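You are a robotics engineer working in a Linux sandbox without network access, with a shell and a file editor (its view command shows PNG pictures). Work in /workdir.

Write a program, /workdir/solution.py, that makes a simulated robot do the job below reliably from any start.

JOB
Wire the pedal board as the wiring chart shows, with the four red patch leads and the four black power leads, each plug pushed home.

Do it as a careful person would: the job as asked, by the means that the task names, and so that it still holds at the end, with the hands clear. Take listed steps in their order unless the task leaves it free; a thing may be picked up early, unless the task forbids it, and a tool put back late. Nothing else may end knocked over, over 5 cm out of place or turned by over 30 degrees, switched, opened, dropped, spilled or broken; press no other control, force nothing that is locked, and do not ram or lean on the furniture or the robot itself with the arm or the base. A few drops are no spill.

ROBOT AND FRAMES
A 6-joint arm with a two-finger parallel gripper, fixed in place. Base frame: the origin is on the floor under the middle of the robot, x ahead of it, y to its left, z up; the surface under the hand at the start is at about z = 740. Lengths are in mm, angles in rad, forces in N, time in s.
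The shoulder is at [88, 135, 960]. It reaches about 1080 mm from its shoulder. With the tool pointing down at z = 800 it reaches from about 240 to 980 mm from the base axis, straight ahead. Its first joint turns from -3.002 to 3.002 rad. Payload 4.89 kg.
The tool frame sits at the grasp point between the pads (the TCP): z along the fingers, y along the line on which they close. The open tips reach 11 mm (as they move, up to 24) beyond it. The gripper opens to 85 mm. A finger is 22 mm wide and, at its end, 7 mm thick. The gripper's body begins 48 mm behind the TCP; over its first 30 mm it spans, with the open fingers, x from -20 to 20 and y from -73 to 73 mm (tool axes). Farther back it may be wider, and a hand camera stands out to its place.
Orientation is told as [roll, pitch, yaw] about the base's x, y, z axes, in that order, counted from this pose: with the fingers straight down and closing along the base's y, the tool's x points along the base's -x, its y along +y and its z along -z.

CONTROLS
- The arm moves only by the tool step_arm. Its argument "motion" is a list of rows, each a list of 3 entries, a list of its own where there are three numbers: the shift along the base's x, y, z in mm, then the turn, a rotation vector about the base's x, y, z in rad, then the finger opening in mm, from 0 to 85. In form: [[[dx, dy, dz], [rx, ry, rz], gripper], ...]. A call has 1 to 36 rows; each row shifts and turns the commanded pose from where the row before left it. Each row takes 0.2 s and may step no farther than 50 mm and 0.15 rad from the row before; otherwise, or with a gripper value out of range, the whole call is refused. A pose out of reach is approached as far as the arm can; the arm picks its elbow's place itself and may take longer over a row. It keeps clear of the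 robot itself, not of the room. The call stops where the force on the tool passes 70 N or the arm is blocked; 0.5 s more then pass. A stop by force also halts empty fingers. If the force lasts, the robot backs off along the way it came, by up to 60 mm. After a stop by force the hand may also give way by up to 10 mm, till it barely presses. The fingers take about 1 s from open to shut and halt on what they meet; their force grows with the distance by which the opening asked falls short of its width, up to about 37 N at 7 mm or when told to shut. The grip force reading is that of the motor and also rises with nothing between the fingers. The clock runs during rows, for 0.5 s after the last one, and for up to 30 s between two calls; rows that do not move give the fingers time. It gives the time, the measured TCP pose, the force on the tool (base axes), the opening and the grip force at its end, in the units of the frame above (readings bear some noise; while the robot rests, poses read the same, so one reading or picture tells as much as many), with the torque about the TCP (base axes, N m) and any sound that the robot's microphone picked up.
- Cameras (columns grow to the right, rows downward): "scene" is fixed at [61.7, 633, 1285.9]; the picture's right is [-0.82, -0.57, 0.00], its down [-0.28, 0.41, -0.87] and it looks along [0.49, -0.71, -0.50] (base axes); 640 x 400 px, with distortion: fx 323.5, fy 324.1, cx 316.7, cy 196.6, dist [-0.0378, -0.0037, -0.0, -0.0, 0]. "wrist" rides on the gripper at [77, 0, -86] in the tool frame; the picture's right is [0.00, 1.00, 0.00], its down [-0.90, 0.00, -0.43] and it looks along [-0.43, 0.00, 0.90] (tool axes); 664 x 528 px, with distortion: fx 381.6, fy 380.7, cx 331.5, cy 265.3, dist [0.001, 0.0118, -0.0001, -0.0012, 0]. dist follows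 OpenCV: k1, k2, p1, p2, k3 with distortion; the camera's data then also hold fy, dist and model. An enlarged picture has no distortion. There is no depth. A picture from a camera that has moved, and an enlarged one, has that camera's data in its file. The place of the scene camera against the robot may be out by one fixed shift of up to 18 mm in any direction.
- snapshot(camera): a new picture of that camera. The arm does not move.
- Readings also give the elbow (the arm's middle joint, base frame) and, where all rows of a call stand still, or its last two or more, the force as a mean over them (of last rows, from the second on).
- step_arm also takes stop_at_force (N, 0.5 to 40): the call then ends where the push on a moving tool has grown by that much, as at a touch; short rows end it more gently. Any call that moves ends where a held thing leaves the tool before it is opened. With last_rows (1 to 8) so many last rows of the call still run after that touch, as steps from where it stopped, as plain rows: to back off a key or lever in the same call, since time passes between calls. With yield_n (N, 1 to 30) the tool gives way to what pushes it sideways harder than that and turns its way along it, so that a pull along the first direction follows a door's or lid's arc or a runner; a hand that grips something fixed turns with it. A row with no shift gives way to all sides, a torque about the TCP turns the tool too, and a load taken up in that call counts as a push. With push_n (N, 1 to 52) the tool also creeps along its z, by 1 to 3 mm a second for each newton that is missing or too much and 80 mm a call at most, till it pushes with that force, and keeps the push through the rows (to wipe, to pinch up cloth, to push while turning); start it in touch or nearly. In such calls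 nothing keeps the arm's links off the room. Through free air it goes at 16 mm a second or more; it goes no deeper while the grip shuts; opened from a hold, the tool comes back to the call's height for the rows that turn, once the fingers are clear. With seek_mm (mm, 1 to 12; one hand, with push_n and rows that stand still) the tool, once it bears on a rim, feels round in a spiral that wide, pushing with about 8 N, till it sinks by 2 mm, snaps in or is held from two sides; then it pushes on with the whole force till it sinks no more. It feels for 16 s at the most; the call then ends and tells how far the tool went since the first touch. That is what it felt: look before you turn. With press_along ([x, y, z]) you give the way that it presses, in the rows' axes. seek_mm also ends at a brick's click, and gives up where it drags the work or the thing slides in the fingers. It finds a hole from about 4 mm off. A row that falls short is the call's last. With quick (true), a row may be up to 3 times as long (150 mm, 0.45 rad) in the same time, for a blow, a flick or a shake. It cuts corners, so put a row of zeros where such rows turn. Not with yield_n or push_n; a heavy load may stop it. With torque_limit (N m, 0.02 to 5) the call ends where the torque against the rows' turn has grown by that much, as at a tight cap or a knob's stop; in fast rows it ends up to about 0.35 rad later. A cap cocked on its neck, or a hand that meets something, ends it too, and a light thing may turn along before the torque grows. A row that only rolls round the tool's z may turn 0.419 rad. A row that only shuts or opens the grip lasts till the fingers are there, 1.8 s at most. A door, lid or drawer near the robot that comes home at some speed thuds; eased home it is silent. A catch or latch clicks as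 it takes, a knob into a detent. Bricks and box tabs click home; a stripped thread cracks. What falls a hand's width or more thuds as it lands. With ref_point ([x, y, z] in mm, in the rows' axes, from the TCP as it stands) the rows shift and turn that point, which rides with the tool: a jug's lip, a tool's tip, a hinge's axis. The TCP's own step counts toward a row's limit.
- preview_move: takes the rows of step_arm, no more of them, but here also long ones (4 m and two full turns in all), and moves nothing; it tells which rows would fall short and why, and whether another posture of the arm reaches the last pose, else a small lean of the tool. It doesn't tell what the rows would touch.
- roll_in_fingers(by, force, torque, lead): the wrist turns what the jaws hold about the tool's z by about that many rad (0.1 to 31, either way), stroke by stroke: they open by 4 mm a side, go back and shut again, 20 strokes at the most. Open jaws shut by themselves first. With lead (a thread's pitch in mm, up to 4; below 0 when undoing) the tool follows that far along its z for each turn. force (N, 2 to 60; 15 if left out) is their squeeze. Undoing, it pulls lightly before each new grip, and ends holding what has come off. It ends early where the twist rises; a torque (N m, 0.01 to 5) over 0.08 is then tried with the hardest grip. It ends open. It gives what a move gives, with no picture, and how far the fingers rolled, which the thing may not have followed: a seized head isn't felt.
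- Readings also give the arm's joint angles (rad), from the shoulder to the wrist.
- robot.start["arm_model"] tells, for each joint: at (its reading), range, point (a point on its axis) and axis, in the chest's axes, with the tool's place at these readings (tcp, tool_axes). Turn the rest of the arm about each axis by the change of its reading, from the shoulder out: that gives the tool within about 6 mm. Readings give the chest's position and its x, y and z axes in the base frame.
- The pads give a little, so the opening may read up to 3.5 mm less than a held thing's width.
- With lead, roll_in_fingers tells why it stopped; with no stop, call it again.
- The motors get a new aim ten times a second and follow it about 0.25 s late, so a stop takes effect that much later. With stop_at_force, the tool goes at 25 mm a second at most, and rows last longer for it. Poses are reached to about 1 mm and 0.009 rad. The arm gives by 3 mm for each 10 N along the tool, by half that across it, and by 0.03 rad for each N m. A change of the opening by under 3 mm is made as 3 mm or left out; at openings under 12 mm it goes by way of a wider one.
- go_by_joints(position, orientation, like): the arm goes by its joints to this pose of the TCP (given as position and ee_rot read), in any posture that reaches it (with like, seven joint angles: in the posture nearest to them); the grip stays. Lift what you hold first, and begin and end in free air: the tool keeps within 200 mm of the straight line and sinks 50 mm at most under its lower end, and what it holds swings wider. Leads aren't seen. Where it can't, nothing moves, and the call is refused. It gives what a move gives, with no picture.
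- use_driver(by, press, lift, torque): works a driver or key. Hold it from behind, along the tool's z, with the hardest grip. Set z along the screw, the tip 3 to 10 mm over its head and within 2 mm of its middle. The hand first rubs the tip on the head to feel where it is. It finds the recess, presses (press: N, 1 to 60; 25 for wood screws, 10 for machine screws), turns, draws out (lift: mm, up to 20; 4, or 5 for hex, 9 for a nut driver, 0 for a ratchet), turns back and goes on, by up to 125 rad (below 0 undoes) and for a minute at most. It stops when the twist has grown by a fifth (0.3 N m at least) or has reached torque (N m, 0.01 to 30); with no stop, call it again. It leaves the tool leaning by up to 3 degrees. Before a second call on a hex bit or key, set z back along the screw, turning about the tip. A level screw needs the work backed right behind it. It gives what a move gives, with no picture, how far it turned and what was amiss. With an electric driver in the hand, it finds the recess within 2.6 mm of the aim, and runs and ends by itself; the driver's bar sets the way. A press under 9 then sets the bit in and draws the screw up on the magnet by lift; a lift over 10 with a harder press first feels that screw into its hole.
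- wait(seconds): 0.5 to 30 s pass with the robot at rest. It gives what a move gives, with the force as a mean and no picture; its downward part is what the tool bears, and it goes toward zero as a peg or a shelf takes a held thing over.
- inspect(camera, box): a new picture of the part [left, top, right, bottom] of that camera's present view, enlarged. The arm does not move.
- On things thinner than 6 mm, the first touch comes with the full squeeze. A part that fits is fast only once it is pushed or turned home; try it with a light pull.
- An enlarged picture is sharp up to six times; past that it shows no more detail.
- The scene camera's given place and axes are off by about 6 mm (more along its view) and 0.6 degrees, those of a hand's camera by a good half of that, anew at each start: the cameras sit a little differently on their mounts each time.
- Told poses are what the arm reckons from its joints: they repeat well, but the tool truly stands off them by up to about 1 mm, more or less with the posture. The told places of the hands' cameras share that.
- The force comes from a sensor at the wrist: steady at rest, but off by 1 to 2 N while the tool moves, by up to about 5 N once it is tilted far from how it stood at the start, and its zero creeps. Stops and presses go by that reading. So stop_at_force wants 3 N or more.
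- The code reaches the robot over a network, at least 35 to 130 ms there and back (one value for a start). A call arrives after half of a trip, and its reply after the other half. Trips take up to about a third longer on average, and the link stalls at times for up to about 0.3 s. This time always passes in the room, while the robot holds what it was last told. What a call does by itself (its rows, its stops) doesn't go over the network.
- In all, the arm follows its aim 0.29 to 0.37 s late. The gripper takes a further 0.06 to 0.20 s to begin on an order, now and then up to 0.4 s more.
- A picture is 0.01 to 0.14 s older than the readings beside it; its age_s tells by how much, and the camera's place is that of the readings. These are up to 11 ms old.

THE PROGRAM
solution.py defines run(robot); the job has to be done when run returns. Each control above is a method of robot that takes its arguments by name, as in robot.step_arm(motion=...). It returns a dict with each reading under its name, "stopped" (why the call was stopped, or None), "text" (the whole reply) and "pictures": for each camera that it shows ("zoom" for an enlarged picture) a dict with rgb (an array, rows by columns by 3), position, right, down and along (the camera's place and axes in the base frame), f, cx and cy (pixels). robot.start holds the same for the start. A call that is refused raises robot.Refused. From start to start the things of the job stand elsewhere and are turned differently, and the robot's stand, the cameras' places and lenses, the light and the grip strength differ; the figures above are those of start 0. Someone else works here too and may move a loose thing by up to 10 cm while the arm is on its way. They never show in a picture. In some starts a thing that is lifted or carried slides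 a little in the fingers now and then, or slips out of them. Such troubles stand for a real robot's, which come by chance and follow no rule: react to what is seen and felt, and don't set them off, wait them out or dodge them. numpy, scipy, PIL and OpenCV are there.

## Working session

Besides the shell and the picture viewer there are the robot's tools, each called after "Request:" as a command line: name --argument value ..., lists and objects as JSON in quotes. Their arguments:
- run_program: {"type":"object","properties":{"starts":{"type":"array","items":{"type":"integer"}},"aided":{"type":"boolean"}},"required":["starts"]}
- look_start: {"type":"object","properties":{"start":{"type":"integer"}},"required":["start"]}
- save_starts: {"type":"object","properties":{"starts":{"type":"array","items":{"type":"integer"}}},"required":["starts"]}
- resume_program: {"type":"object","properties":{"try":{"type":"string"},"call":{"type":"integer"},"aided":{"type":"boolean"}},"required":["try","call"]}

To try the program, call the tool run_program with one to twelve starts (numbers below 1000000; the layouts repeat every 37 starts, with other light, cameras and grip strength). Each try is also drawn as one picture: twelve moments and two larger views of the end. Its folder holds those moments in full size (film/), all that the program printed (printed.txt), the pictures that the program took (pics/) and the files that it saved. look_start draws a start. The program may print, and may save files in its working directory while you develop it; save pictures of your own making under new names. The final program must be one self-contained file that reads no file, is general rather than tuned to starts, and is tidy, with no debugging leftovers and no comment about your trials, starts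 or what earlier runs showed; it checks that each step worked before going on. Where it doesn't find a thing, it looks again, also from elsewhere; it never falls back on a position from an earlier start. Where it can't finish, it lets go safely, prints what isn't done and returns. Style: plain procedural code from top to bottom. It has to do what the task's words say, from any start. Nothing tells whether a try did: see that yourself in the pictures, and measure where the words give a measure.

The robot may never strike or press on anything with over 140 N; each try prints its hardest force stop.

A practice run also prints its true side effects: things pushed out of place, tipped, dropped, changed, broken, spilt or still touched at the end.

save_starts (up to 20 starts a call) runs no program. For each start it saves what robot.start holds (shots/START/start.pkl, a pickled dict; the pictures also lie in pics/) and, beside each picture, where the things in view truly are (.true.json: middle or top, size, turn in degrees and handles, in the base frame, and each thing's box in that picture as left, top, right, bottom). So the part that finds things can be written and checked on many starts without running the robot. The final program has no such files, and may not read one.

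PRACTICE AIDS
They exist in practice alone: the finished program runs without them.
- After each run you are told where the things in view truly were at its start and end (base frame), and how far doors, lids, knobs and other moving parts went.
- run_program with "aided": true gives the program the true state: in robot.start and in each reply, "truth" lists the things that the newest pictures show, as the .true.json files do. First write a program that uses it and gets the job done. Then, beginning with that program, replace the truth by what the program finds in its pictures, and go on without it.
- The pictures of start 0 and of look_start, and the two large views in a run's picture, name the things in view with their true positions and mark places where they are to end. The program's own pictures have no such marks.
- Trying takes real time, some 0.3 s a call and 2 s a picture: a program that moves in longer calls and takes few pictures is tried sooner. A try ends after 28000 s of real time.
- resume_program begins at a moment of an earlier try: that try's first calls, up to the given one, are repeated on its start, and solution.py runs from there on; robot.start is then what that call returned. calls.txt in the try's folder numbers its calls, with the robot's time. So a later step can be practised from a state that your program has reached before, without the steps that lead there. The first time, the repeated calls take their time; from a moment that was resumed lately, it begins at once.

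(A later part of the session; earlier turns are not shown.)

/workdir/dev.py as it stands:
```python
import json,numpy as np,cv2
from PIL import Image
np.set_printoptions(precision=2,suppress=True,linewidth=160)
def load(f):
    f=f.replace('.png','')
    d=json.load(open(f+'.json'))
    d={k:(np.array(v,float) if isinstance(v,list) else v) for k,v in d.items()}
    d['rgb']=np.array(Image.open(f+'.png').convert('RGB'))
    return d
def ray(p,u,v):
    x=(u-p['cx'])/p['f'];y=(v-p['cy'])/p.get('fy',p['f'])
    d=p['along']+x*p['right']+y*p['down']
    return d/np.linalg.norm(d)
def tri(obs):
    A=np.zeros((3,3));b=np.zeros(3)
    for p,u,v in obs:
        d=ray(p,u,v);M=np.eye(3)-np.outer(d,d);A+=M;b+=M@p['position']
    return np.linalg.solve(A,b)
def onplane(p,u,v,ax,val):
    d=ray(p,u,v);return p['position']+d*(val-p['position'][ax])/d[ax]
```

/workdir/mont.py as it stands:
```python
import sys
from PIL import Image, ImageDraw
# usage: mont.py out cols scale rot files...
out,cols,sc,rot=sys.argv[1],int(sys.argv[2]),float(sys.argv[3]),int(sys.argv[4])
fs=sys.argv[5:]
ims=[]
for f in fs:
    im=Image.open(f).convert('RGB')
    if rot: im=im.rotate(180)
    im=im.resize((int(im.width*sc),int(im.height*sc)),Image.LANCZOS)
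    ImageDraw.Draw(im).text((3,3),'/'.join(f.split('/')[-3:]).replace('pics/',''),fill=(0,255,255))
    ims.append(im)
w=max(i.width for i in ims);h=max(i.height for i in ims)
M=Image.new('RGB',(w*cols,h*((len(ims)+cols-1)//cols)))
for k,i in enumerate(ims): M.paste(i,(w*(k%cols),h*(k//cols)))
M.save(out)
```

View /workdir/pics/a.png

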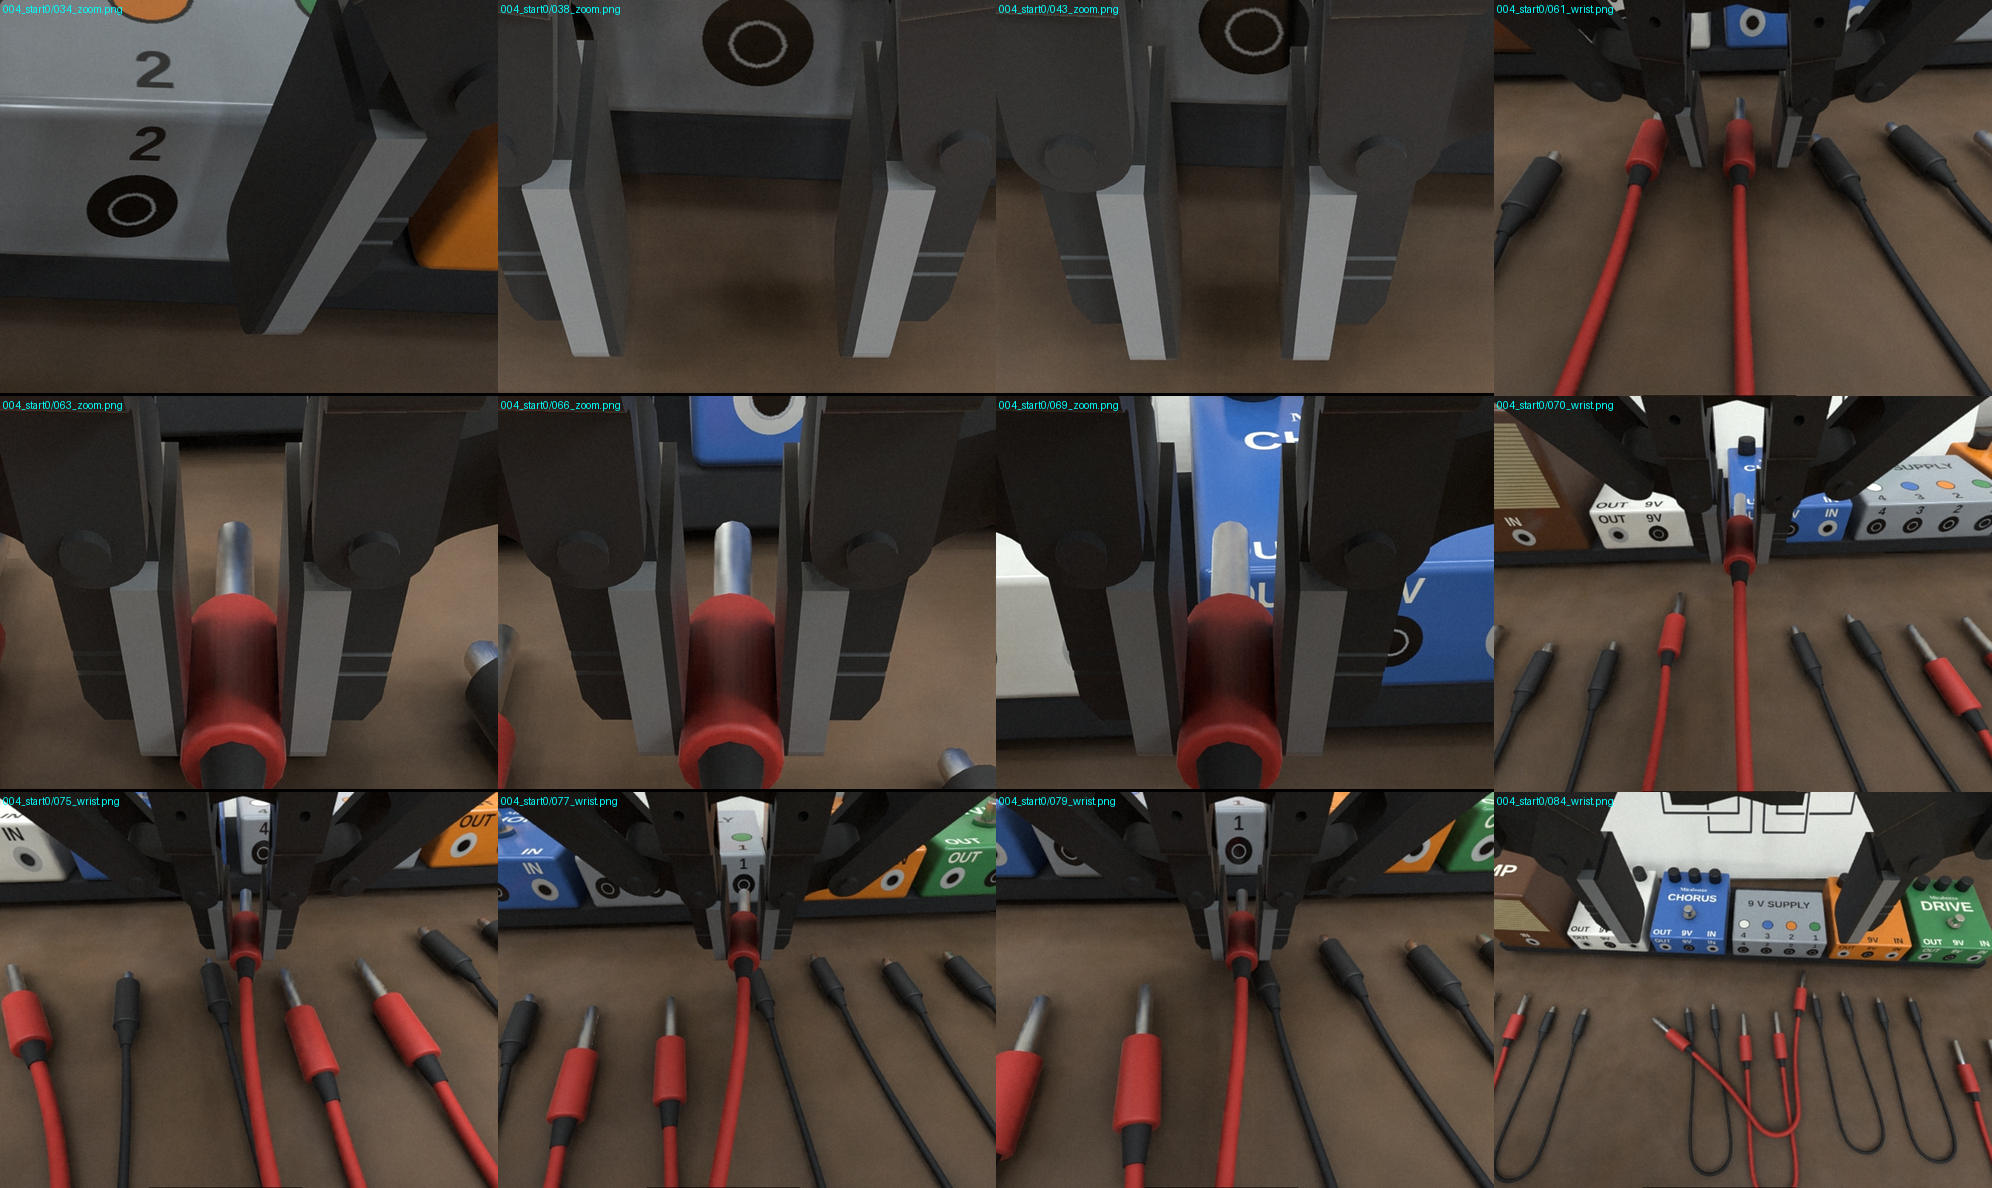

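```bash
cd /workdir; cat > t_cal.py <<'E'
from dev import *
import glob
from scipy.spatial.transform import Rotation as Rot
from scipy.optimize import least_squares
SS=np.array([315,251,220,189,147,116,85,45,15,-15,-45,-85,-116,-147,-189,-220,-251.])
JACK=[1,1,0,1,1,0,1,0,0,0,0,1,0,1,1,0,1]
def cam(p,e):
    A=np.array([p['right'],p['down'],p['along']]).T
    return p['position']+A@e[:3],A@Rot.from_rotvec(e[3:6]).as_matrix()
def proj(p,e,X):
    o,A=cam(p,e);q=(X-o)@A;x,y=q[...,0]/q[...,2],q[...,1]/q[...,2]
    if len(e)>6: x=x*(1+e[6]);y=y*(1+e[6])
    k1,k2,p1,p2,k3=p.get('dist',np.zeros(5));r=x*x+y*y;g=1+r*(k1+r*(k2+r*k3))
    x,y=x*g+2*p1*x*y+p2*(r+2*x*x),y*g+p1*(r+2*y*y)+2*p2*x*y
    return np.stack([x*p['f']+p['cx'],y*p.get('fy',p['f'])+p['cy']],-1)
def sock(b,s): return b[:3]+np.multiply.outer(s,[-np.sin(b[3]),np.cos(b[3]),0])
def find(p,e,b,i,reach):
    res=.25;g=np.arange(-reach-10,reach+10+.01,res);side=np.array([-np.sin(b[3]),np.cos(b[3]),0]);up=np.array([0,0,1.])
    c=sock(b,SS[i]);uv=proj(p,e,c)
    if not(15<uv[0]<650 and 15<uv[1]<510):return
    m=proj(p,e,c+g[None,:,None]*side+g[:,None,None]*up).astype(np.float32)
    im=cv2.remap(p['rgb'].max(2).astype(np.float32),m,None,cv2.INTER_CUBIC)
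    t=np.arange(-10,10.01,res);r=np.hypot(*np.meshgrid(t,t));st=lambda x:1/(1+np.exp(-x/.2))
    if JACK[i]: T=st(r-3.5);M=r<6.5
    else: T=st(r-7.5)+.6*np.exp(-((r-3.3)/.5)**2);M=r<9.5
    s=cv2.matchTemplate(im,T.astype(np.float32),cv2.TM_CCOEFF_NORMED,mask=M.astype(np.float32));s=np.nan_to_num(s,posinf=0,neginf=0)
    y,x=np.unravel_index(s.argmax(),s.shape)
    if s.max()<.88 or min(x,y)==0 or max(x,y)==len(s)-1:return
    pk=lambda a:.5*(a[0]-a[2])/(a[0]-2*a[1]+a[2])
    dx=(x+pk(s[y,x-1:x+2]))*res-reach;dy=(y+pk(s[y-1:y+2,x]))*res-reach
    return proj(p,e,c+dx*side+dy*up),s.max()
pics=[load(f) for f in sorted(glob.glob('runs/004_start0/pics/*wrist.png'))[1:12]]
e=np.zeros(7);b=np.array([690,-496,771,-.04])
for it in range(2):
    obs=[]
    for k,p in enumerate(pics):
        for i in range(17):
            f=find(p,e,b,i,8 if it==0 else 3)
            if f: obs.append((k,i,*f))
    def res(x):
        return np.concatenate([proj(pics[k],x[:7],sock(x[7:11],SS[i])+x[11:].reshape(17,3)[i])-uv for k,i,uv,_ in obs]+[x[14:]*.3,x[11:14]*.01])
    r=least_squares(res,np.r_[e,b,np.zeros(51)],loss='soft_l1',f_scale=.3,x_scale='jac');e,b=r.x[:7],r.x[7:11]
    print(len(obs),e[:3],e[3:]*1000,b,np.std(r.fun[:2*len(obs)]))
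print(r.x[11:].reshape(17,3).T)
R=r.fun[:2*len(obs)].reshape(-1,2)
for k in range(len(pics)):
    ii=[j for j,o in enumerate(obs) if o[0]==k];print(k,[obs[j][1] for j in ii],R[ii].mean(0),R[ii].std(0),np.array([obs[j][3] for j in ii]))
np.save('e0.npy',r.x[:11])
E
python t_cal.py
```

```text
97 [-1.81  0.29 -4.94] [ 0.78 -0.82 -1.12  0.84] [ 686.72 -498.27  775.19   -0.04] 0.20519658387547265
96 [-1.82  0.3  -4.95] [ 0.81 -0.82 -1.13  0.89] [ 686.72 -498.28  775.19   -0.04] 0.2058909342653895
[[-0.   -0.13  0.21 -0.11 -0.15  0.14 -0.15  0.26  0.12  0.01  0.01 -0.23  0.14 -0.04 -0.17  0.15 -0.06]
 [ 0.    0.09  0.03  0.07  0.13  0.11  0.12  0.03 -0.05 -0.05 -0.03  0.01 -0.04 -0.04 -0.12 -0.13 -0.13]
 [-0.   -0.14 -0.2  -0.18 -0.17 -0.12 -0.12 -0.17 -0.04  0.08  0.08  0.07  0.04  0.06  0.29  0.25  0.29]]
0 [4, 5, 6, 7, 8, 9, 10, 11, 12, 13] [-0.23 -0.02] [0.11 0.04] [0.97 0.95 0.98 0.95 0.95 0.95 0.94 0.98 0.97 0.98]
1 [1, 2, 3, 4, 5, 6, 7] [ 0.01 -0.14] [0.05 0.03] [0.98 0.97 0.98 0.98 0.96 0.98 0.94]
2 [9, 10, 11, 12, 13, 14, 15, 16] [0.03 0.02] [0.04 0.07] [0.94 0.94 0.98 0.97 0.99 0.98 0.9  0.98]
3 [4, 5, 6, 7, 8, 9, 10, 11, 12, 13] [-0.15  0.04] [0.1  0.06] [0.98 0.95 0.98 0.95 0.95 0.95 0.95 0.98 0.97 0.99]
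4 [1, 2, 5, 6, 7, 8, 9, 10, 11, 12] [0.13 0.09] [0.11 0.07] [0.96 0.94 0.94 0.98 0.95 0.95 0.95 0.95 0.98 0.97]
5 [5, 6, 7, 8, 9, 10, 11, 13, 14, 15, 16] [ 0.14 -0.25] [0.1 0.1] [0.96 0.98 0.94 0.94 0.95 0.94 0.98 0.97 0.97 0.92 0.96]
6 [4, 5, 7, 8, 9, 10, 12] [ 0.4  -0.03] [0.06 0.1 ] [0.97 0.95 0.94 0.94 0.93 0.95 0.97]
7 [5, 6, 7, 8, 9, 10, 11, 12] [-0.14 -0.08] [0.12 0.03] [0.95 0.98 0.93 0.94 0.94 0.9  0.98 0.97]
8 [1, 2, 3, 4, 5, 6, 7, 8, 9, 10, 11] [-0.    0.51] [0.16 0.12] [0.96 0.95 0.97 0.98 0.94 0.98 0.95 0.95 0.95 0.95 0.98]
9 [6, 7, 8, 9, 10, 11, 12, 13, 14, 15, 16] [0.01 0.02] [0.18 0.04] [0.98 0.95 0.95 0.95 0.94 0.98 0.96 0.98 0.97 0.93 0.96]
10 [1, 3, 4] [-0.02 -0.08] [0.02 0.03] [0.97 0.98 0.98]
```

```bash
cd /workdir; sed -i 's/\[315,251/[320,251/; s/s.max()<.88/s.max()<.85/' t_cal.py; cat >> t_cal.py <<'E'
def rect(p,c,a1,a2,n1,n2,res):
    g1=np.arange(-n1,n1+1e-6,res);g2=np.arange(-n2,n2+1e-6,res)
    m=proj(p,e,c+g1[None,:,None]*a1+g2[:,None,None]*a2).astype(np.float32)
    return cv2.remap(p['rgb'],m,None,cv2.INTER_CUBIC)
side=np.array([-np.sin(b[3]),np.cos(b[3]),0]);up=np.array([0,0,1.])
ims=[rect(pics[k],sock(b,290),-side,-up,80,50,.2) for k in (1,10)]
Image.fromarray(np.hstack(ims)).save('pics/a.png')
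def top(p,c,yaw):
    a=np.array([np.cos(yaw),np.sin(yaw),0]);return rect(p,np.array(c,float),a,np.cross(a,up),50,15,.1)
ims=[top(load('runs/003_start0/pics/019_zoom'),[619,-336,747],np.radians(-6)),top(load('runs/003_start0/pics/021_zoom'),[595,-376,746],np.radians(8))]
Image.fromarray(np.vstack(ims)).save('pics/b.png')
E
python t_cal.py
```

```text
100 [-1.81  0.26 -4.98] [ 0.7  -0.82 -1.07  1.12] [ 686.72 -498.26  775.17   -0.04] 0.20548933273757783
100 [-1.81  0.27 -4.99] [ 0.72 -0.81 -1.08  1.15] [ 686.73 -498.27  775.17   -0.04] 0.20533789820419093
[[ 0.19 -0.14  0.28 -0.13 -0.17  0.14 -0.15  0.25  0.11  0.    0.01 -0.24  0.13 -0.04 -0.16  0.16 -0.04]
 [ 2.38  0.08  0.09  0.06  0.13  0.11  0.12  0.03 -0.05 -0.05 -0.04  0.   -0.05 -0.04 -0.12 -0.14 -0.14]
 [-0.35 -0.14 -0.22 -0.18 -0.16 -0.11 -0.11 -0.17 -0.03  0.08  0.08  0.07  0.05  0.06  0.29  0.24  0.28]]
0 [4, 5, 6, 7, 8, 9, 10, 11, 12, 13] [-0.23 -0.02] [0.12 0.04] [0.97 0.95 0.98 0.95 0.95 0.95 0.94 0.98 0.97 0.98]
1 [0, 1, 2, 3, 4, 5, 6, 7] [ 0.02 -0.14] [0.06 0.04] [0.98 0.98 0.97 0.98 0.98 0.96 0.98 0.94]
2 [9, 10, 11, 12, 13, 14, 15, 16] [0.03 0.01] [0.04 0.08] [0.94 0.94 0.98 0.97 0.99 0.98 0.9  0.98]
3 [4, 5, 6, 7, 8, 9, 10, 11, 12, 13] [-0.15  0.04] [0.1  0.06] [0.98 0.95 0.98 0.95 0.95 0.95 0.95 0.98 0.97 0.99]
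4 [0, 1, 2, 5, 6, 7, 8, 9, 10, 11, 12] [0.1  0.09] [0.13 0.08] [0.93 0.96 0.94 0.94 0.98 0.95 0.95 0.95 0.95 0.98 0.97]
5 [5, 6, 7, 8, 9, 10, 11, 13, 14, 15, 16] [ 0.13 -0.26] [0.1 0.1] [0.96 0.98 0.94 0.94 0.95 0.94 0.98 0.97 0.97 0.92 0.96]
6 [4, 5, 7, 8, 9, 10, 12] [ 0.41 -0.03] [0.06 0.1 ] [0.97 0.95 0.94 0.94 0.93 0.95 0.97]
7 [5, 6, 7, 8, 9, 10, 11, 12] [-0.14 -0.08] [0.13 0.03] [0.95 0.98 0.93 0.94 0.94 0.9  0.98 0.97]
8 [0, 1, 2, 3, 4, 5, 6, 7, 8, 9, 10, 11] [0.01 0.5 ] [0.17 0.13] [0.95 0.96 0.95 0.97 0.98 0.94 0.98 0.95 0.95 0.94 0.94 0.98]
9 [6, 7, 8, 9, 10, 11, 12, 13, 14, 15, 16] [0.01 0.01] [0.18 0.04] [0.98 0.95 0.95 0.95 0.94 0.98 0.96 0.98 0.97 0.93 0.96]
10 [1, 2, 3, 4] [-0.03 -0.07] [0.03 0.02] [0.97 0.88 0.98 0.98]
```

View /workdir/pics/a.png

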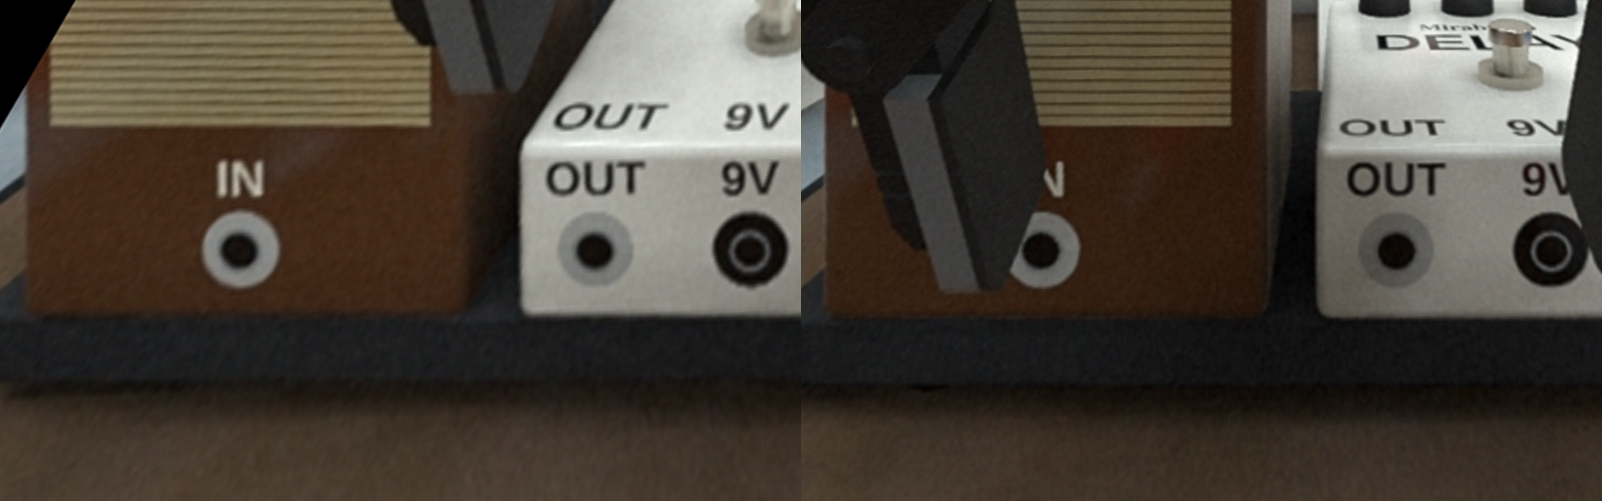

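View /workdir/pics/b.png

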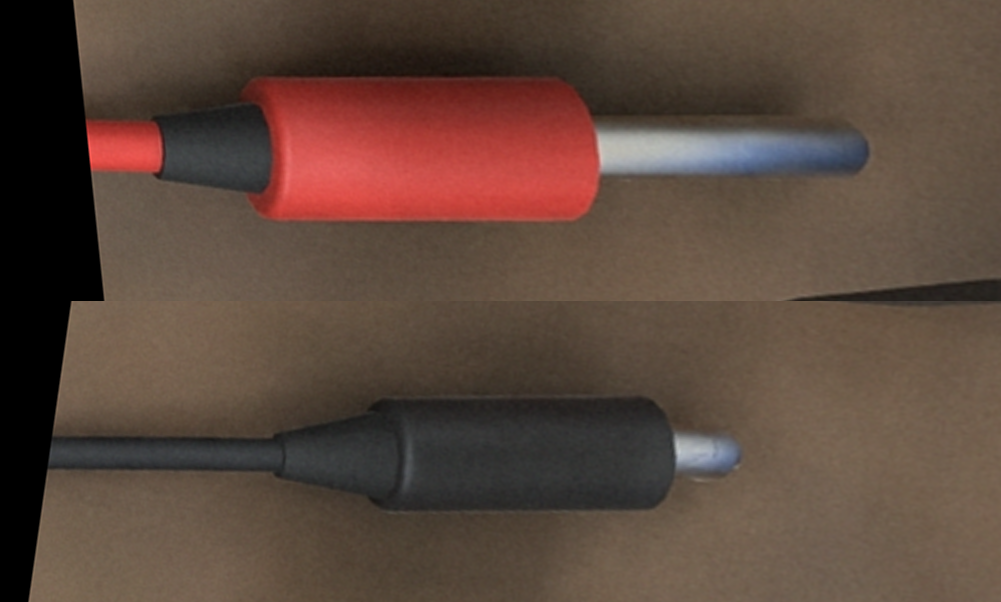

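```bash
cd /workdir; cat > lib0.py <<'E'
import numpy as np, pickle, json, time
from scipy.spatial.transform import Rotation as Rot
np.set_printoptions(precision=2,suppress=True,linewidth=160)
S={}
def init(robot):
    S['robot']=robot;S['r']=robot.start;S['aim']=pose()
def rot(yaw,pitch,roll=0): return Rot.from_euler('xyz',[roll,pitch,yaw]).as_matrix()
def pose():
    r=S['r'];return np.array(r['position']),Rot.from_euler('xyz',r['ee_rot']).as_matrix()
def show(tag=''):
    r=S['r'];print(tag,r['time'],r['position'],np.array(r['position'])-S['aim'][0],r['ee_rot'],'F',r['ft_force'],'T',r['torque'],'w',r['width'],r['grip_force'],r['stopped'],{k:v for k,v in r.items() if k not in ('stopped', 'text', 'time', 'position', 'ee_rot', 'ft_force', 'torque', 'width', 'grip_force', 'joint angles', 'elbow', "joints allow a turn about the tool's z of", 'chest position', 'chest axes', 'truth', 'pictures')})
def go(p,R,g,step=45,still=1,quiet=False,**kw):
    p0,R0=S['aim']
    d=np.array(p)-p0; w=Rot.from_matrix(R@R0.T).as_rotvec()
    n=int(max(np.linalg.norm(d)/step,np.linalg.norm(w)/.14))+1
    S['r']=S['robot'].step_arm(motion=[[list(d/n),list(w/n),g]]*n+[[[0,0,0],[0,0,0],g]]*still,**kw)
    S['aim']=(np.array(p,float),R)
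    if not quiet: show()
    if S['r']['stopped']: S['aim']=(pose()[0],R)
    return S['r']
def grip(g,n=3):
    S['r']=S['robot'].step_arm(motion=[[[0,0,0],[0,0,0],g]]*n);show('grip')
def snap(): return S['robot'].snapshot(camera='wrist')
def zoom(b): return S['robot'].inspect(camera='wrist',box=b)
E
cat lib0.py > solution.py; cat >> solution.py <<'E'
def run(robot):
    init(robot)
    b=np.array([686.73,-498.27,775.17]);by=BY
    n=np.array([np.cos(by),np.sin(by),0]);side=np.array([-n[1],n[0],0]);Z=np.array([0,0,1.])
    go([600,-300,900],rot(0,0),85)
    for c,yaw,back,tip,pin,s in (([619,-336,747],-6,12,47,30,147),([595,-376,746],8,3,26,10,116)):
        yaw=np.radians(yaw);R=rot(yaw,-.25);a=np.array([np.cos(yaw),np.sin(yaw),0])
        c=np.array(c)-a*back
        L=(767.5-c[2])/np.cos(.25)
        tcp=c+R@np.array([0,0,L])
        go(tcp+[0,0,40],R,24)
        go(tcp,R,24,step=10)
        grip(0);zoom([260,300,410,420])
        go(tcp+[0,0,30],R,0,step=10)
        R=rot(by,-.25);t0=b+side*s-n*tip+R@np.array([0,0,L])
        go(t0-n*6,R,0,step=10);zoom([260,300,410,420])
        for off in (side*3,side*2,side*1,side*-1,side*-2,side*-3,Z*3,Z*2,Z,-Z,-2*Z,-3*Z):
            print('off',off)
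            go(t0-n*4+off,R,0,step=3,quiet=True)
            go(t0+n*5+off,R,0,step=1,still=2)
            go(t0-n*4+off,R,0,step=3,quiet=True)
        go(t0-n*6,R,0,step=10);zoom([260,300,410,420])
        for d in np.arange(0,pin+7,1.5):
            print('d',d,end=' ');r=go(t0+n*d,R,0,step=1,still=2)
            if r['ft_force'][0]<-32: break
        zoom([260,300,410,420])
        for d in np.arange(d-1.5,pin-3,-1.5):
            print('d',d,end=' ');r=go(t0+n*d,R,0,step=1,still=2)
        go(t0+n*(pin+3),R,0,step=1,still=2)
        go(t0+n*pin,R,0,step=1,still=2)
        grip(20);zoom([260,300,410,420])
        go(t0+n*pin+Z*40,R,20,step=10);snap()
        go([640,-350,900],rot(0,0),85);snap()
    go([640,-500,780],rot(0,-.7),85);snap()
E
sed -i "s/by=BY/by=$(python -c "import numpy as np;print(np.load('e0.npy')[10])")/" solution.py
```

```text
(no output)
```

Request:
run_program --starts '[0]' --aided true

```text
start 0: the program ran to its end; ended at 266 s after 159 calls; force stops 0; side effects: none; picture: runs/005_start0/film.png
truly, at the start (base frame, mm): red patch lead middle [440.0, -735.0, 743.0]; red patch plug middle [542.0, -754.0, 747.0], turned -89.0 degrees; red patch plug middle [541.0, -712.0, 747.0], turned -89.0 degrees; black power lead middle [515.0, -656.0, 742.0]; black power lead middle [521.0, -579.0, 742.0]; black power plug middle [620.0, -588.0, 746.0], turned -83.0 degrees; red patch lead middle [475.0, -483.0, 743.0]; red patch plug middle [577.0, -497.0, 747.0], turned -86.0 degrees; red patch plug middle [575.0, -455.0, 747.0], turned -86.0 degrees; black power lead middle [502.0, -411.0, 742.0]; black power plug middle [601.0, -418.0, 746.0], turned -82.0 degrees; black power plug middle [595.0, -376.0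, 746.0], turned -82.0 degrees; red patch lead middle [520.0, -304.0, 743.0]; red patch plug middle [619.0, -336.0, 747.0], turned -96.0 degrees; red patch plug middle [623.0, -294.0, 747.0], turned -96.0 degrees; black power lead middle [499.0, -220.0, 742.0]
truly, at the end (base frame, mm): black power lead middle [515.0, -656.0, 742.0]; black power lead middle [521.0, -579.0, 742.0]; black power plug middle [620.0, -588.0, 746.0], turned -83.0 degrees; black power plug middle [615.0, -546.0, 746.0], turned -83.0 degrees; red patch lead middle [475.0, -483.0, 743.0]; red patch plug middle [577.0, -497.0, 747.0], turned -86.0 degrees; red patch plug middle [575.0, -455.0, 747.0], turned -86.0 degrees; black power lead middle [559.0, -368.0, 745.0]; black power plug middle [632.0, -435.0, 746.0], turned -111.0 degrees; black power plug middle [665.0, -373.0, 746.0], turned -104.0 degrees; red patch lead middle [553.0, -321.0, 743.0]; red patch plug middle [656.0, -344.0, 747.0], turned -89.0 degrees; red patch plug middle [651.0, -282.0, 747.0], turned -82.0 degrees; black power lead middle [499.0, -220.0, 742.0]; black power plug middle [594.0, -249.0, 746.0], turned -95.0 degrees; black power plug middle [597.0, -207.0, 746.0], turned -95.0 degrees
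]}
d 13.5  242.1 [668.7, -370.2, 796.2] [-4.8  11.43 -0.47] [0.002, -0.229, -0.044] F [-23.4, 0.8, 1.2] T [-0.12, 0.44, -0.03] w 11.2 36.5 None {'mean force': [-23.74, 0.45, 1.2]}
d 15.0  243.6 [670.1, -370.3, 795.7] [-4.9  11.39 -0.97] [0.002, -0.227, -0.044] F [-23.5, 0.5, -0.3] T [-0.15, 0.53, -0.05] w 11.2 37.3 None {'mean force': [-23.89, 0.81, -0.17]}
d 16.5  245.2 [671.2, -370.2, 795.8] [-5.3  11.55 -0.87] [0.003, -0.227, -0.042] F [-24.3, 1.8, -0.3] T [-0.04, 0.47, 0.01] w 11.2 36.1 None {'mean force': [-24.22, 1.9, -0.39]}
d 15.0  246.8 [671.4, -370.2, 795.8] [-3.6  11.49 -0.87] [0.003, -0.228, -0.042] F [-22.5, 1.3, -0.6] T [-0.06, 0.46, 0.0] w 11.2 37.1 None {'mean force': [-22.61, 1.19, -0.66]}
d 13.5  248.3 [671.3, -370.1, 795.8] [-2.2  11.53 -0.87] [0.003, -0.232, -0.042] F [-18.6, 0.0, -1.1] T [-0.04, 0.36, -0.01] w 11.2 36.6 None {'mean force': [-18.46, 0.24, -1.18]}
d 12.0  249.9 [671.2, -370.0, 795.8] [-0.8  11.57 -0.87] [0.002, -0.235, -0.042] F [-13.7, -0.6, -1.3] T [-0.15, 0.32, -0.06] w 11.2 36.8 None {'mean force': [-13.93, -0.95, -1.54]}
d 10.5  251.4 [670.9, -369.8, 796.1] [ 0.4  11.71 -0.57] [0.002, -0.244, -0.04] F [-7.5, -0.1, -1.5] T [-0.06, 0.12, -0.01] w 11.2 36.5 None {'mean force': [-7.74, -0.32, -1.52]}
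d 9.0  253.0 [670.7, -369.8, 796.0] [ 1.7  11.65 -0.67] [0.004, -0.248, -0.04] F [-5.1, 0.5, -0.5] T [0.02, 0.05, 0.03] w 11.2 37.0 None {'mean force': [-5.27, 0.64, -0.48]}
d 7.5  254.5 [670.3, -369.8, 796.9] [ 2.79 11.59  0.23] [0.002, -0.251, -0.04] F [-1.3, 0.2, 0.1] T [-0.03, -0.01, 0.0] w 11.2 36.6 None {'mean force': [-1.6, 0.56, -0.01]}
 256.9 [671.3, -370.1, 797.2] [-1.7  11.51  0.53] [0.003, -0.238, -0.042] F [-16.4, 1.8, 2.1] T [-0.05, 0.22, 0.01] w 11.2 36.8 None {'mean force': [-16.29, 1.78, 1.97]}
 258.6 [671.0, -370.0, 797.0] [ 1.   11.49  0.33] [0.002, -0.246, -0.04] F [-7.9, 0.0, 0.8] T [-0.08, 0.12, -0.02] w 11.2 36.9 None {'mean force': [-8.28, -0.02, 0.73]}
grip 260.6 [670.8, -370.0, 797.0] [ 0.8  11.49  0.33] [0.002, -0.245, -0.04] F [-0.5, 0.6, 0.5] T [-0.09, -0.05, 0.0] w 20.1 0.0 None {'mean force': [-0.72, 0.41, 0.35]}
 262.6 [673.0, -369.8, 837.3] [ 3.   11.69  0.63] [0.002, -0.245, -0.04] F [0.0, 0.7, -1.0] T [-0.11, -0.05, -0.01] w 20.1 0.1 None {}
 264.0 [643.0, -338.3, 900.7] [ 3.  11.7  0.7] [0.002, -0.002, 0.0] F [-0.7, 0.0, -0.3] T [0.01, -0.1, 0.01] w 84.8 0.0 None {}
 266.2 [643.1, -488.0, 781.1] [ 3.1 12.   1.1] [0.0, -0.7, 0.002] F [-0.2, 1.9, 0.4] T [-0.2, 0.0, -0.1] w 84.8 0.0 None {}
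```

```bash
cd /workdir; R=$(ls -d runs/* | tail -1); cat $R/printed.txt | sed 's/None {}//; s/T \[[^]]*\]//' | head -110; python mont.py pics/a.png 4 0.7 1 $(ls $R/pics/*.png | tail -n +3)
```

```text
 2.7 [599.4, -300.3, 900.1] [-0.6 -0.3  0.1] [0.002, -0.001, 0.002] F [0.5, 0.5, 0.4]  w 85.2 0.1 
 4.3 [601.7, -334.3, 808.1] [-0.16 -0.1   0.6 ] [0.002, -0.247, -0.107] F [-0.1, 1.1, 0.7]  w 24.5 0.1 
 6.2 [601.8, -334.3, 768.0] [-0.06 -0.1   0.5 ] [0.002, -0.247, -0.105] F [0.2, 0.9, -0.1]  w 24.5 0.0 
grip 8.0 [601.8, -334.3, 768.0] [-0.06 -0.1   0.5 ] [0.002, -0.247, -0.105] F [0.1, 0.8, -0.2]  w 13.9 37.1 None {'mean force': [0.27, 0.91, -0.19]}
 9.8 [601.6, -334.3, 797.7] [-0.26 -0.1   0.2 ] [0.002, -0.247, -0.105] F [0.4, 0.9, -0.9]  w 13.9 36.6 
 11.5 [634.2, -348.8, 796.1] [-0.36  0.21  0.43] [0.0, -0.257, -0.045] F [0.4, 1.5, -0.4]  w 13.9 36.4 
off [0.12 3.   0.  ]
 16.1 [645.2, -348.4, 796.0] [-0.47 -1.94  0.33] [-0.007, -0.253, -0.047] F [-3.2, -4.6, -1.6]  w 13.9 36.6 None {'mean force': [-3.12, -4.58, -1.4]}
off [0.08 2.   0.  ]
 22.1 [645.4, -348.5, 796.4] [-0.23 -1.04  0.73] [-0.005, -0.249, -0.045] F [-1.8, -1.7, -1.1]  w 13.9 36.8 None {'mean force': [-1.69, -1.67, -1.07]}
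off [0.04 1.   0.  ]
 28.1 [645.6, -348.4, 796.5] [0.01 0.06 0.83] [-0.004, -0.25, -0.045] F [-1.8, -1.9, -0.9]  w 13.9 36.6 None {'mean force': [-1.74, -2.06, -0.77]}
off [-0.04 -1.   -0.  ]
 34.1 [646.0, -349.0, 796.2] [0.49 1.46 0.53] [-0.002, -0.251, -0.042] F [0.0, 1.0, 0.1]  w 13.9 36.6 None {'mean force': [-0.23, 1.13, -0.26]}
off [-0.08 -2.   -0.  ]
 40.1 [646.2, -349.6, 796.1] [0.73 1.86 0.43] [0.0, -0.252, -0.04] F [0.5, 2.0, -0.1]  w 13.9 36.7 None {'mean force': [0.06, 1.9, -0.18]}
off [-0.12 -3.   -0.  ]
 46.2 [646.9, -349.6, 796.3] [1.47 2.86 0.63] [0.0, -0.251, -0.04] F [-1.2, 2.6, -0.1]  w 13.9 36.9 None {'mean force': [-1.21, 2.47, -0.27]}
off [0. 0. 3.]
 52.4 [646.3, -348.3, 798.3] [ 0.75  1.16 -0.37] [-0.005, -0.244, -0.047] F [-3.1, -3.7, -2.4]  w 13.9 36.6 None {'mean force': [-3.4, -3.78, -2.7]}
off [0. 0. 2.]
 58.4 [646.7, -348.4, 798.6] [1.15 1.06 0.93] [-0.007, -0.251, -0.047] F [-2.7, -3.2, 0.5]  w 13.9 37.0 None {'mean force': [-2.48, -3.2, 0.17]}
off [0. 0. 1.]
 64.5 [640.7, -346.4, 797.4] [-4.85  3.06  0.73] [0.0, -0.232, -0.042] F [-21.7, 2.4, 2.9]  w 13.9 37.0 None {'mean force': [-21.52, 2.4, 3.18]}
off [-0. -0. -1.]
 70.5 [640.6, -345.7, 795.0] [-4.95  3.76  0.33] [0.0, -0.232, -0.044] F [-21.8, 2.2, 3.3]  w 13.9 36.7 None {'mean force': [-22.04, 2.14, 3.49]}
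off [-0. -0. -2.]
 76.5 [640.6, -345.6, 794.8] [-4.95  3.86  1.13] [0.0, -0.232, -0.044] F [-21.9, 2.0, 3.2]  w 13.9 37.0 None {'mean force': [-22.16, 1.97, 3.21]}
off [-0. -0. -3.]
 82.5 [640.7, -344.8, 793.6] [-4.85  4.66  0.93] [0.0, -0.232, -0.044] F [-22.7, 0.9, 2.9]  w 13.9 36.8 None {'mean force': [-22.76, 1.54, 2.82]}
 85.4 [637.5, -344.1, 796.1] [2.94 4.91 0.43] [-0.002, -0.252, -0.042] F [0.1, 0.6, -1.0]  w 13.9 36.9 
d 0.0  88.0 [640.7, -344.2, 796.1] [0.15 5.06 0.43] [0.0, -0.243, -0.042] F [-11.8, 1.2, 1.8]  w 13.9 36.6 None {'mean force': [-11.63, 0.68, 1.7]}
d 1.5  89.5 [640.7, -344.1, 796.2] [-1.35  5.22  0.53] [-0.002, -0.241, -0.046] F [-14.4, -0.3, 1.6]  w 13.9 36.6 None {'mean force': [-14.11, -0.23, 1.77]}
d 3.0  91.1 [640.8, -344.1, 796.4] [-2.75  5.28  0.73] [0.0, -0.237, -0.046] F [-18.7, 0.3, 2.2]  w 13.9 36.7 None {'mean force': [-18.33, 0.34, 2.44]}
d 4.5  92.6 [640.9, -344.2, 796.5] [-4.15  5.24  0.83] [0.0, -0.233, -0.044] F [-23.0, 1.1, 2.7]  w 13.9 36.9 None {'mean force': [-22.67, 1.25, 2.98]}
d 6.0  94.2 [641.3, -344.5, 796.0] [-5.25  5.    0.33] [0.0, -0.227, -0.043] F [-26.2, 2.4, 2.3]  w 13.9 36.9 None {'mean force': [-26.15, 2.33, 2.3]}
d 7.5  95.7 [641.7, -344.4, 795.5] [-6.35  5.16 -0.17] [0.0, -0.225, -0.045] F [-28.6, 2.0, 1.8]  w 13.9 37.0 None {'mean force': [-28.47, 1.82, 2.02]}
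d 9.0  97.2 [642.4, -344.7, 795.0] [-7.15  4.92 -0.67] [0.002, -0.222, -0.044] F [-29.4, 2.7, 1.0]  w 13.9 37.1 None {'mean force': [-29.49, 2.89, 1.07]}
d 10.5  98.8 [643.5, -344.5, 794.6] [-7.54  5.19 -1.07] [0.0, -0.222, -0.045] F [-29.4, 2.2, 0.5]  w 13.9 36.4 None {'mean force': [-29.42, 2.1, 0.29]}
d 12.0  100.3 [645.6, -344.4, 794.5] [-6.94  5.35 -1.17] [0.0, -0.22, -0.047] F [-29.3, 0.7, -0.5]  w 13.9 36.8 None {'mean force': [-29.34, 0.83, -0.68]}
d 13.5  101.9 [646.9, -344.4, 794.0] [-7.14  5.41 -1.67] [0.0, -0.222, -0.047] F [-29.2, 0.8, 0.4]  w 13.9 36.8 None {'mean force': [-29.29, 0.88, 0.33]}
d 15.0  103.4 [648.0, -344.4, 794.5] [-7.54  5.47 -1.17] [0.0, -0.22, -0.047] F [-28.8, 0.8, -0.4]  w 13.9 36.8 None {'mean force': [-28.93, 0.79, -0.35]}
d 16.5  105.0 [649.4, -344.5, 794.9] [-7.64  5.43 -0.77] [0.0, -0.22, -0.047] F [-27.8, 1.2, -0.1]  w 13.9 36.9 None {'mean force': [-27.92, 1.09, -0.31]}
d 18.0  106.5 [651.6, -344.6, 794.5] [-6.94  5.39 -1.17] [0.0, -0.224, -0.045] F [-27.2, 1.2, 0.5]  w 13.6 36.6 None {'mean force': [-27.17, 1.1, 0.25]}
d 19.5  108.0 [653.5, -344.7, 794.1] [-6.54  5.35 -1.57] [0.0, -0.224, -0.047] F [-25.8, 0.7, 0.1]  w 13.6 37.0 None {'mean force': [-25.92, 1.0, 0.06]}
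d 21.0  109.6 [655.0, -344.6, 794.8] [-6.54  5.52 -0.87] [0.0, -0.224, -0.047] F [-25.7, 0.9, -0.3]  w 13.6 36.8 None {'mean force': [-25.66, 0.74, -0.66]}
d 22.5  111.1 [656.3, -344.8, 794.1] [-6.73  5.38 -1.57] [0.0, -0.225, -0.047] F [-25.0, 0.9, -0.2]  w 13.6 37.5 None {'mean force': [-25.06, 0.8, -0.3]}
d 24.0  112.7 [658.0, -344.9, 794.1] [-6.53  5.34 -1.57] [0.0, -0.225, -0.047] F [-23.3, 1.0, -0.8]  w 13.6 36.6 None {'mean force': [-23.55, 0.87, -0.77]}
d 25.5  114.2 [659.5, -344.8, 794.1] [-6.53  5.5  -1.57] [0.0, -0.225, -0.045] F [-23.4, 0.6, -1.0]  w 13.6 36.9 None {'mean force': [-23.49, 0.55, -0.95]}
d 27.0  115.7 [660.8, -344.9, 794.0] [-6.73  5.46 -1.67] [0.0, -0.225, -0.045] F [-23.5, 0.7, -1.2]  w 13.6 36.9 None {'mean force': [-23.57, 0.53, -1.03]}
d 28.5  117.3 [662.4, -344.9, 794.0] [-6.63  5.52 -1.67] [0.0, -0.225, -0.045] F [-22.9, 1.3, -1.1]  w 13.6 37.1 None {'mean force': [-22.71, 1.17, -1.08]}
d 30.0  118.8 [663.8, -345.2, 794.1] [-6.73  5.28 -1.57] [0.0, -0.223, -0.045] F [-24.0, 1.2, -1.2]  w 13.6 37.0 None {'mean force': [-23.91, 1.25, -1.14]}
d 31.5  120.4 [664.5, -344.9, 794.4] [-7.53  5.64 -1.27] [0.0, -0.223, -0.045] F [-26.2, 1.5, -1.4]  w 13.6 36.5 None {'mean force': [-25.97, 1.5, -1.13]}
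d 33.0  121.9 [665.4, -344.6, 794.5] [-8.13  6.01 -1.17] [0.0, -0.22, -0.046] F [-28.6, 1.3, -0.7]  w 13.6 36.9 None {'mean force': [-28.67, 1.19, -0.77]}
d 34.5  123.4 [666.1, -344.9, 794.5] [-8.92  5.77 -1.17] [0.0, -0.218, -0.046] F [-30.9, 1.8, -0.5]  w 13.6 36.8 None {'mean force': [-30.95, 1.85, -0.56]}
d 36.0  125.0 [674.4, -344.1, 796.0] [-2.12  6.63  0.33] [0.0, -0.243, -0.042] F [-9.4, 1.6, 0.3]  w 6.5 35.4 None {'mean force': [-14.43, 1.65, 0.08]}
d 34.5  126.6 [674.3, -344.0, 795.9] [-0.72  6.67  0.23] [0.0, -0.246, -0.042] F [-5.6, 1.0, -0.5]  w 6.5 35.6 None {'mean force': [-5.63, 0.96, -0.26]}
d 33.0  128.1 [674.2, -344.0, 795.9] [0.67 6.61 0.23] [-0.002, -0.25, -0.041] F [-1.1, 0.8, -0.2]  w 6.5 35.0 None {'mean force': [-1.81, 0.86, -0.73]}
d 31.5  129.7 [673.5, -344.4, 796.0] [1.47 6.14 0.33] [-0.002, -0.251, -0.042] F [-0.4, 1.0, -0.2]  w 6.5 35.4 None {'mean force': [-0.06, 0.64, -0.3]}
d 30.0  131.2 [672.1, -344.5, 796.0] [1.57 5.98 0.33] [-0.002, -0.251, -0.042] F [0.4, 1.0, -0.4]  w 6.5 36.0 None {'mean force': [0.34, 0.98, -0.42]}
d 28.5  132.8 [670.5, -344.0, 795.8] [1.47 6.42 0.13] [-0.002, -0.251, -0.042] F [0.5, 1.3, -1.1]  w 6.5 35.7 None {'mean force': [0.35, 1.05, -0.65]}
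 134.9 [674.3, -344.1, 795.6] [ 0.77  6.51 -0.07] [0.0, -0.25, -0.042] F [-1.7, 1.5, -0.5]  w 6.5 35.5 None {'mean force': [-1.33, 1.24, -0.35]}
 136.6 [672.2, -344.5, 795.9] [1.67 5.98 0.23] [-0.002, -0.251, -0.042] F [0.0, 1.9, 0.3]  w 6.5 35.2 None {'mean force': [-0.18, 1.71, 0.01]}
grip 138.2 [672.2, -344.5, 795.9] [1.67 5.98 0.23] [-0.002, -0.251, -0.042] F [0.3, 2.1, 0.0]  w 20.1 0.0 None {'mean force': [-0.15, 1.72, 0.18]}
 140.2 [671.8, -344.2, 836.4] [1.27 6.28 0.73] [-0.002, -0.251, -0.042] F [-0.1, 0.8, -0.9]  w 20.1 0.2 
 142.3 [641.3, -343.9, 900.8] [1.3 6.1 0.8] [0.0, 0.002, 0.0] F [0.4, 0.1, -0.2]  w 85.2 0.1 
 143.9 [587.7, -371.6, 808.4] [1.11 5.58 0.9 ] [-0.002, -0.253, 0.136] F [0.1, 1.4, 0.4]  w 23.6 0.0 
 145.8 [587.6, -371.4, 768.4] [1.01 5.78 0.9 ] [-0.002, -0.251, 0.136] F [-0.4, 1.3, 0.3]  w 23.6 0.1 
grip 147.6 [587.6, -371.4, 768.4] [1.01 5.78 0.9 ] [-0.004, -0.251, 0.136] F [-0.1, 1.1, -0.1]  w 11.2 36.9 None {'mean force': [-0.31, 1.18, 0.24]}
 149.4 [587.5, -371.3, 798.2] [0.91 5.88 0.7 ] [-0.004, -0.251, 0.136] F [0.4, 0.6, -1.3]  w 11.2 36.4 
 151.7 [655.1, -374.4, 797.9] [1.08 6.43 1.23] [-0.003, -0.25, -0.037] F [-0.3, 1.2, -0.2]  w 11.2 37.1 
off [0.12 3.   0.  ]
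 156.3 [662.7, -372.1, 797.7] [-2.43  6.19  1.03] [0.0, -0.244, -0.042] F [-10.3, -0.3, 0.1]  w 11.2 37.0 None {'mean force': [-10.39, 0.0, 0.3]}
off [0.08 2.   0.  ]
 162.3 [662.8, -372.7, 797.6] [-2.29  6.59  0.93] [0.004, -0.242, -0.04] F [-11.5, 1.9, 1.1]  w 11.2 37.7 None {'mean force': [-11.31, 1.96, 1.16]}
off [0.04 1.   0.  ]
 168.3 [662.9, -373.5, 797.7] [-2.15  6.78  1.03] [0.003, -0.243, -0.04] F [-10.4, 1.8, 1.2]  w 11.2 36.6 None {'mean force': [-10.7, 1.61, 1.13]}
off [-0.04 -1.   -0.  ]
 174.3 [662.5, -375.0, 797.6] [-2.47  7.28  0.93] [0.004, -0.243, -0.042] F [-10.9, 1.5, 1.0]  w 11.2 36.5 None {'mean force': [-10.92, 1.37, 1.43]}
off [-0.08 -2.   -0.  ]
 180.3 [662.7, -375.1, 797.9] [-2.23  8.18  1.23] [0.004, -0.243, -0.042] F [-10.9, 1.7, 1.9]  w 11.2 36.9 None {'mean force': [-10.9, 1.51, 1.87]}
off [-0.12 -3.   -0.  ]
 186.4 [662.5, -375.8, 797.9] [-2.39  8.48  1.23] [0.002, -0.241, -0.044] F [-13.4, 0.5, 2.5]  w 11.2 37.0 None {'mean force': [-12.88, 0.7, 2.53]}
off [0. 0. 3.]
 192.6 [663.0, -372.2, 800.7] [-2.01  9.08  1.03] [0.002, -0.243, -0.042] F [-13.8, 0.5, 3.5]  w 11.2 37.0 None {'mean force': [-13.47, 0.92, 3.41]}
off [0. 0. 2.]
 198.6 [663.2, -372.1, 799.7] [-1.81  9.18  1.03] [0.002, -0.241, -0.042] F [-13.8, 0.7, 2.1]  w 11.2 36.7 None {'mean force': [-13.57, 0.77, 2.26]}
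off [0. 0. 1.]
 204.7 [663.1, -372.3, 798.7] [-1.91  8.98  1.03] [0.002, -0.241, -0.042] F [-13.3, 0.3, 2.0]  w 11.2 36.2 None {'mean force': [-13.25, 0.64, 1.56]}
off [-0. -0. -1.]
 210.7 [663.3, -371.4, 796.7] [-1.71  9.88  1.03] [0.004, -0.239, -0.04] F [-15.4, 3.1, 2.1]  w 11.2 37.1 None {'mean force': [-15.34, 2.98, 2.17]}
off [-0. -0. -2.]
 216.7 [663.3, -371.0, 795.5] [-1.71 10.28  0.83] [0.004, -0.239, -0.04] F [-16.1, 2.9, 2.1]  w 11.2 36.1 None {'mean force': [-16.17, 2.89, 2.1]}
off [-0. -0. -3.]
 222.7 [663.2, -370.6, 794.1] [-1.81 10.68  0.43] [0.004, -0.239, -0.04] F [-15.9, 2.9, 2.2]  w 11.2 37.2 None {'mean force': [-16.14, 2.82, 2.54]}
 225.6 [657.6, -370.1, 797.1] [ 3.58 10.73  0.43] [0.002, -0.253, -0.041] F [-0.4, 0.2, -0.3]  w 11.2 37.1 
d 0.0  228.2 [662.8, -370.1, 796.9] [ 2.79 10.98  0.23] [0.004, -0.25, -0.038] F [-4.7, 1.8, 0.1]  w 11.2 36.8 None {'mean force': [-4.52, 1.57, 0.34]}
d 1.5  229.8 [663.0, -370.1, 797.0] [ 1.49 11.04  0.33] [0.002, -0.246, -0.04] F [-7.4, 0.7, 0.4]  w 11.2 36.6 None {'mean force': [-7.43, 0.85, 0.49]}
d 3.0  231.3 [663.1, -370.1, 797.0] [ 0.09 11.1   0.33] [0.004, -0.243, -0.04] F [-11.7, 1.6, 1.1]  w 11.2 37.2 None {'mean force': [-11.7, 1.76, 1.16]}
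d 4.5  232.8 [663.3, -370.2, 797.1] [-1.21 11.06  0.43] [0.004, -0.239, -0.04] F [-16.0, 2.4, 2.0]  w 11.2 36.6 None {'mean force': [-15.68, 2.1, 1.87]}
d 6.0  234.4 [663.4, -370.3, 797.1] [-2.61 11.02  0.43] [0.003, -0.237, -0.042] F [-18.1, 1.2, 1.9]  w 11.2 37.0 None {'mean force': [-18.11, 1.36, 2.17]}
d 7.5  235.9 [663.7, -370.2, 796.6] [-3.81 11.19 -0.07] [0.005, -0.232, -0.042] F [-21.7, 1.8, 1.3]  w 11.2 36.5 None {'mean force': [-21.52, 2.05, 1.76]}
d 9.0  237.5 [664.9, -370.2, 796.2] [-4.1  11.25 -0.47] [0.005, -0.23, -0.042] F [-22.6, 2.0, 0.6]  w 11.2 36.9 None {'mean force': [-22.74, 1.74, 0.72]}
d 10.5  239.0 [666.1, -370.3, 796.0] [-4.4  11.21 -0.67] [0.005, -0.229, -0.042] F [-23.6, 2.3, 1.3]  w 11.2 36.5 None {'mean force': [-23.74, 1.91, 0.86]}
d 12.0  240.6 [668.3, -370.3, 796.2] [-3.7  11.27 -0.47] [0.004, -0.23, -0.042] F [-22.0, 0.4, 0.0]  w 11.2 36.8 None {'mean force': [-22.2, 0.58, 0.26]}
d 13.5  242.1 [668.7, -370.2, 796.2] [-4.8  11.43 -0.47] [0.002, -0.229, -0.044] F [-23.4, 0.8, 1.2]  w 11.2 36.5 None {'mean force': [-23.74, 0.45, 1.2]}
d 15.0  243.6 [670.1, -370.3, 795.7] [-4.9  11.39 -0.97] [0.002, -0.227, -0.044] F [-23.5, 0.5, -0.3]  w 11.2 37.3 None {'mean force': [-23.89, 0.81, -0.17]}
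d 16.5  245.2 [671.2, -370.2, 795.8] [-5.3  11.55 -0.87] [0.003, -0.227, -0.042] F [-24.3, 1.8, -0.3]  w 11.2 36.1 None {'mean force': [-24.22, 1.9, -0.39]}
d 15.0  246.8 [671.4, -370.2, 795.8] [-3.6  11.49 -0.87] [0.003, -0.228, -0.042] F [-22.5, 1.3, -0.6]  w 11.2 37.1 None {'mean force': [-22.61, 1.19, -0.66]}
d 13.5  248.3 [671.3, -370.1, 795.8] [-2.2  11.53 -0.87] [0.003, -0.232, -0.042] F [-18.6, 0.0, -1.1]  w 11.2 36.6 None {'mean force': [-18.46, 0.24, -1.18]}
```

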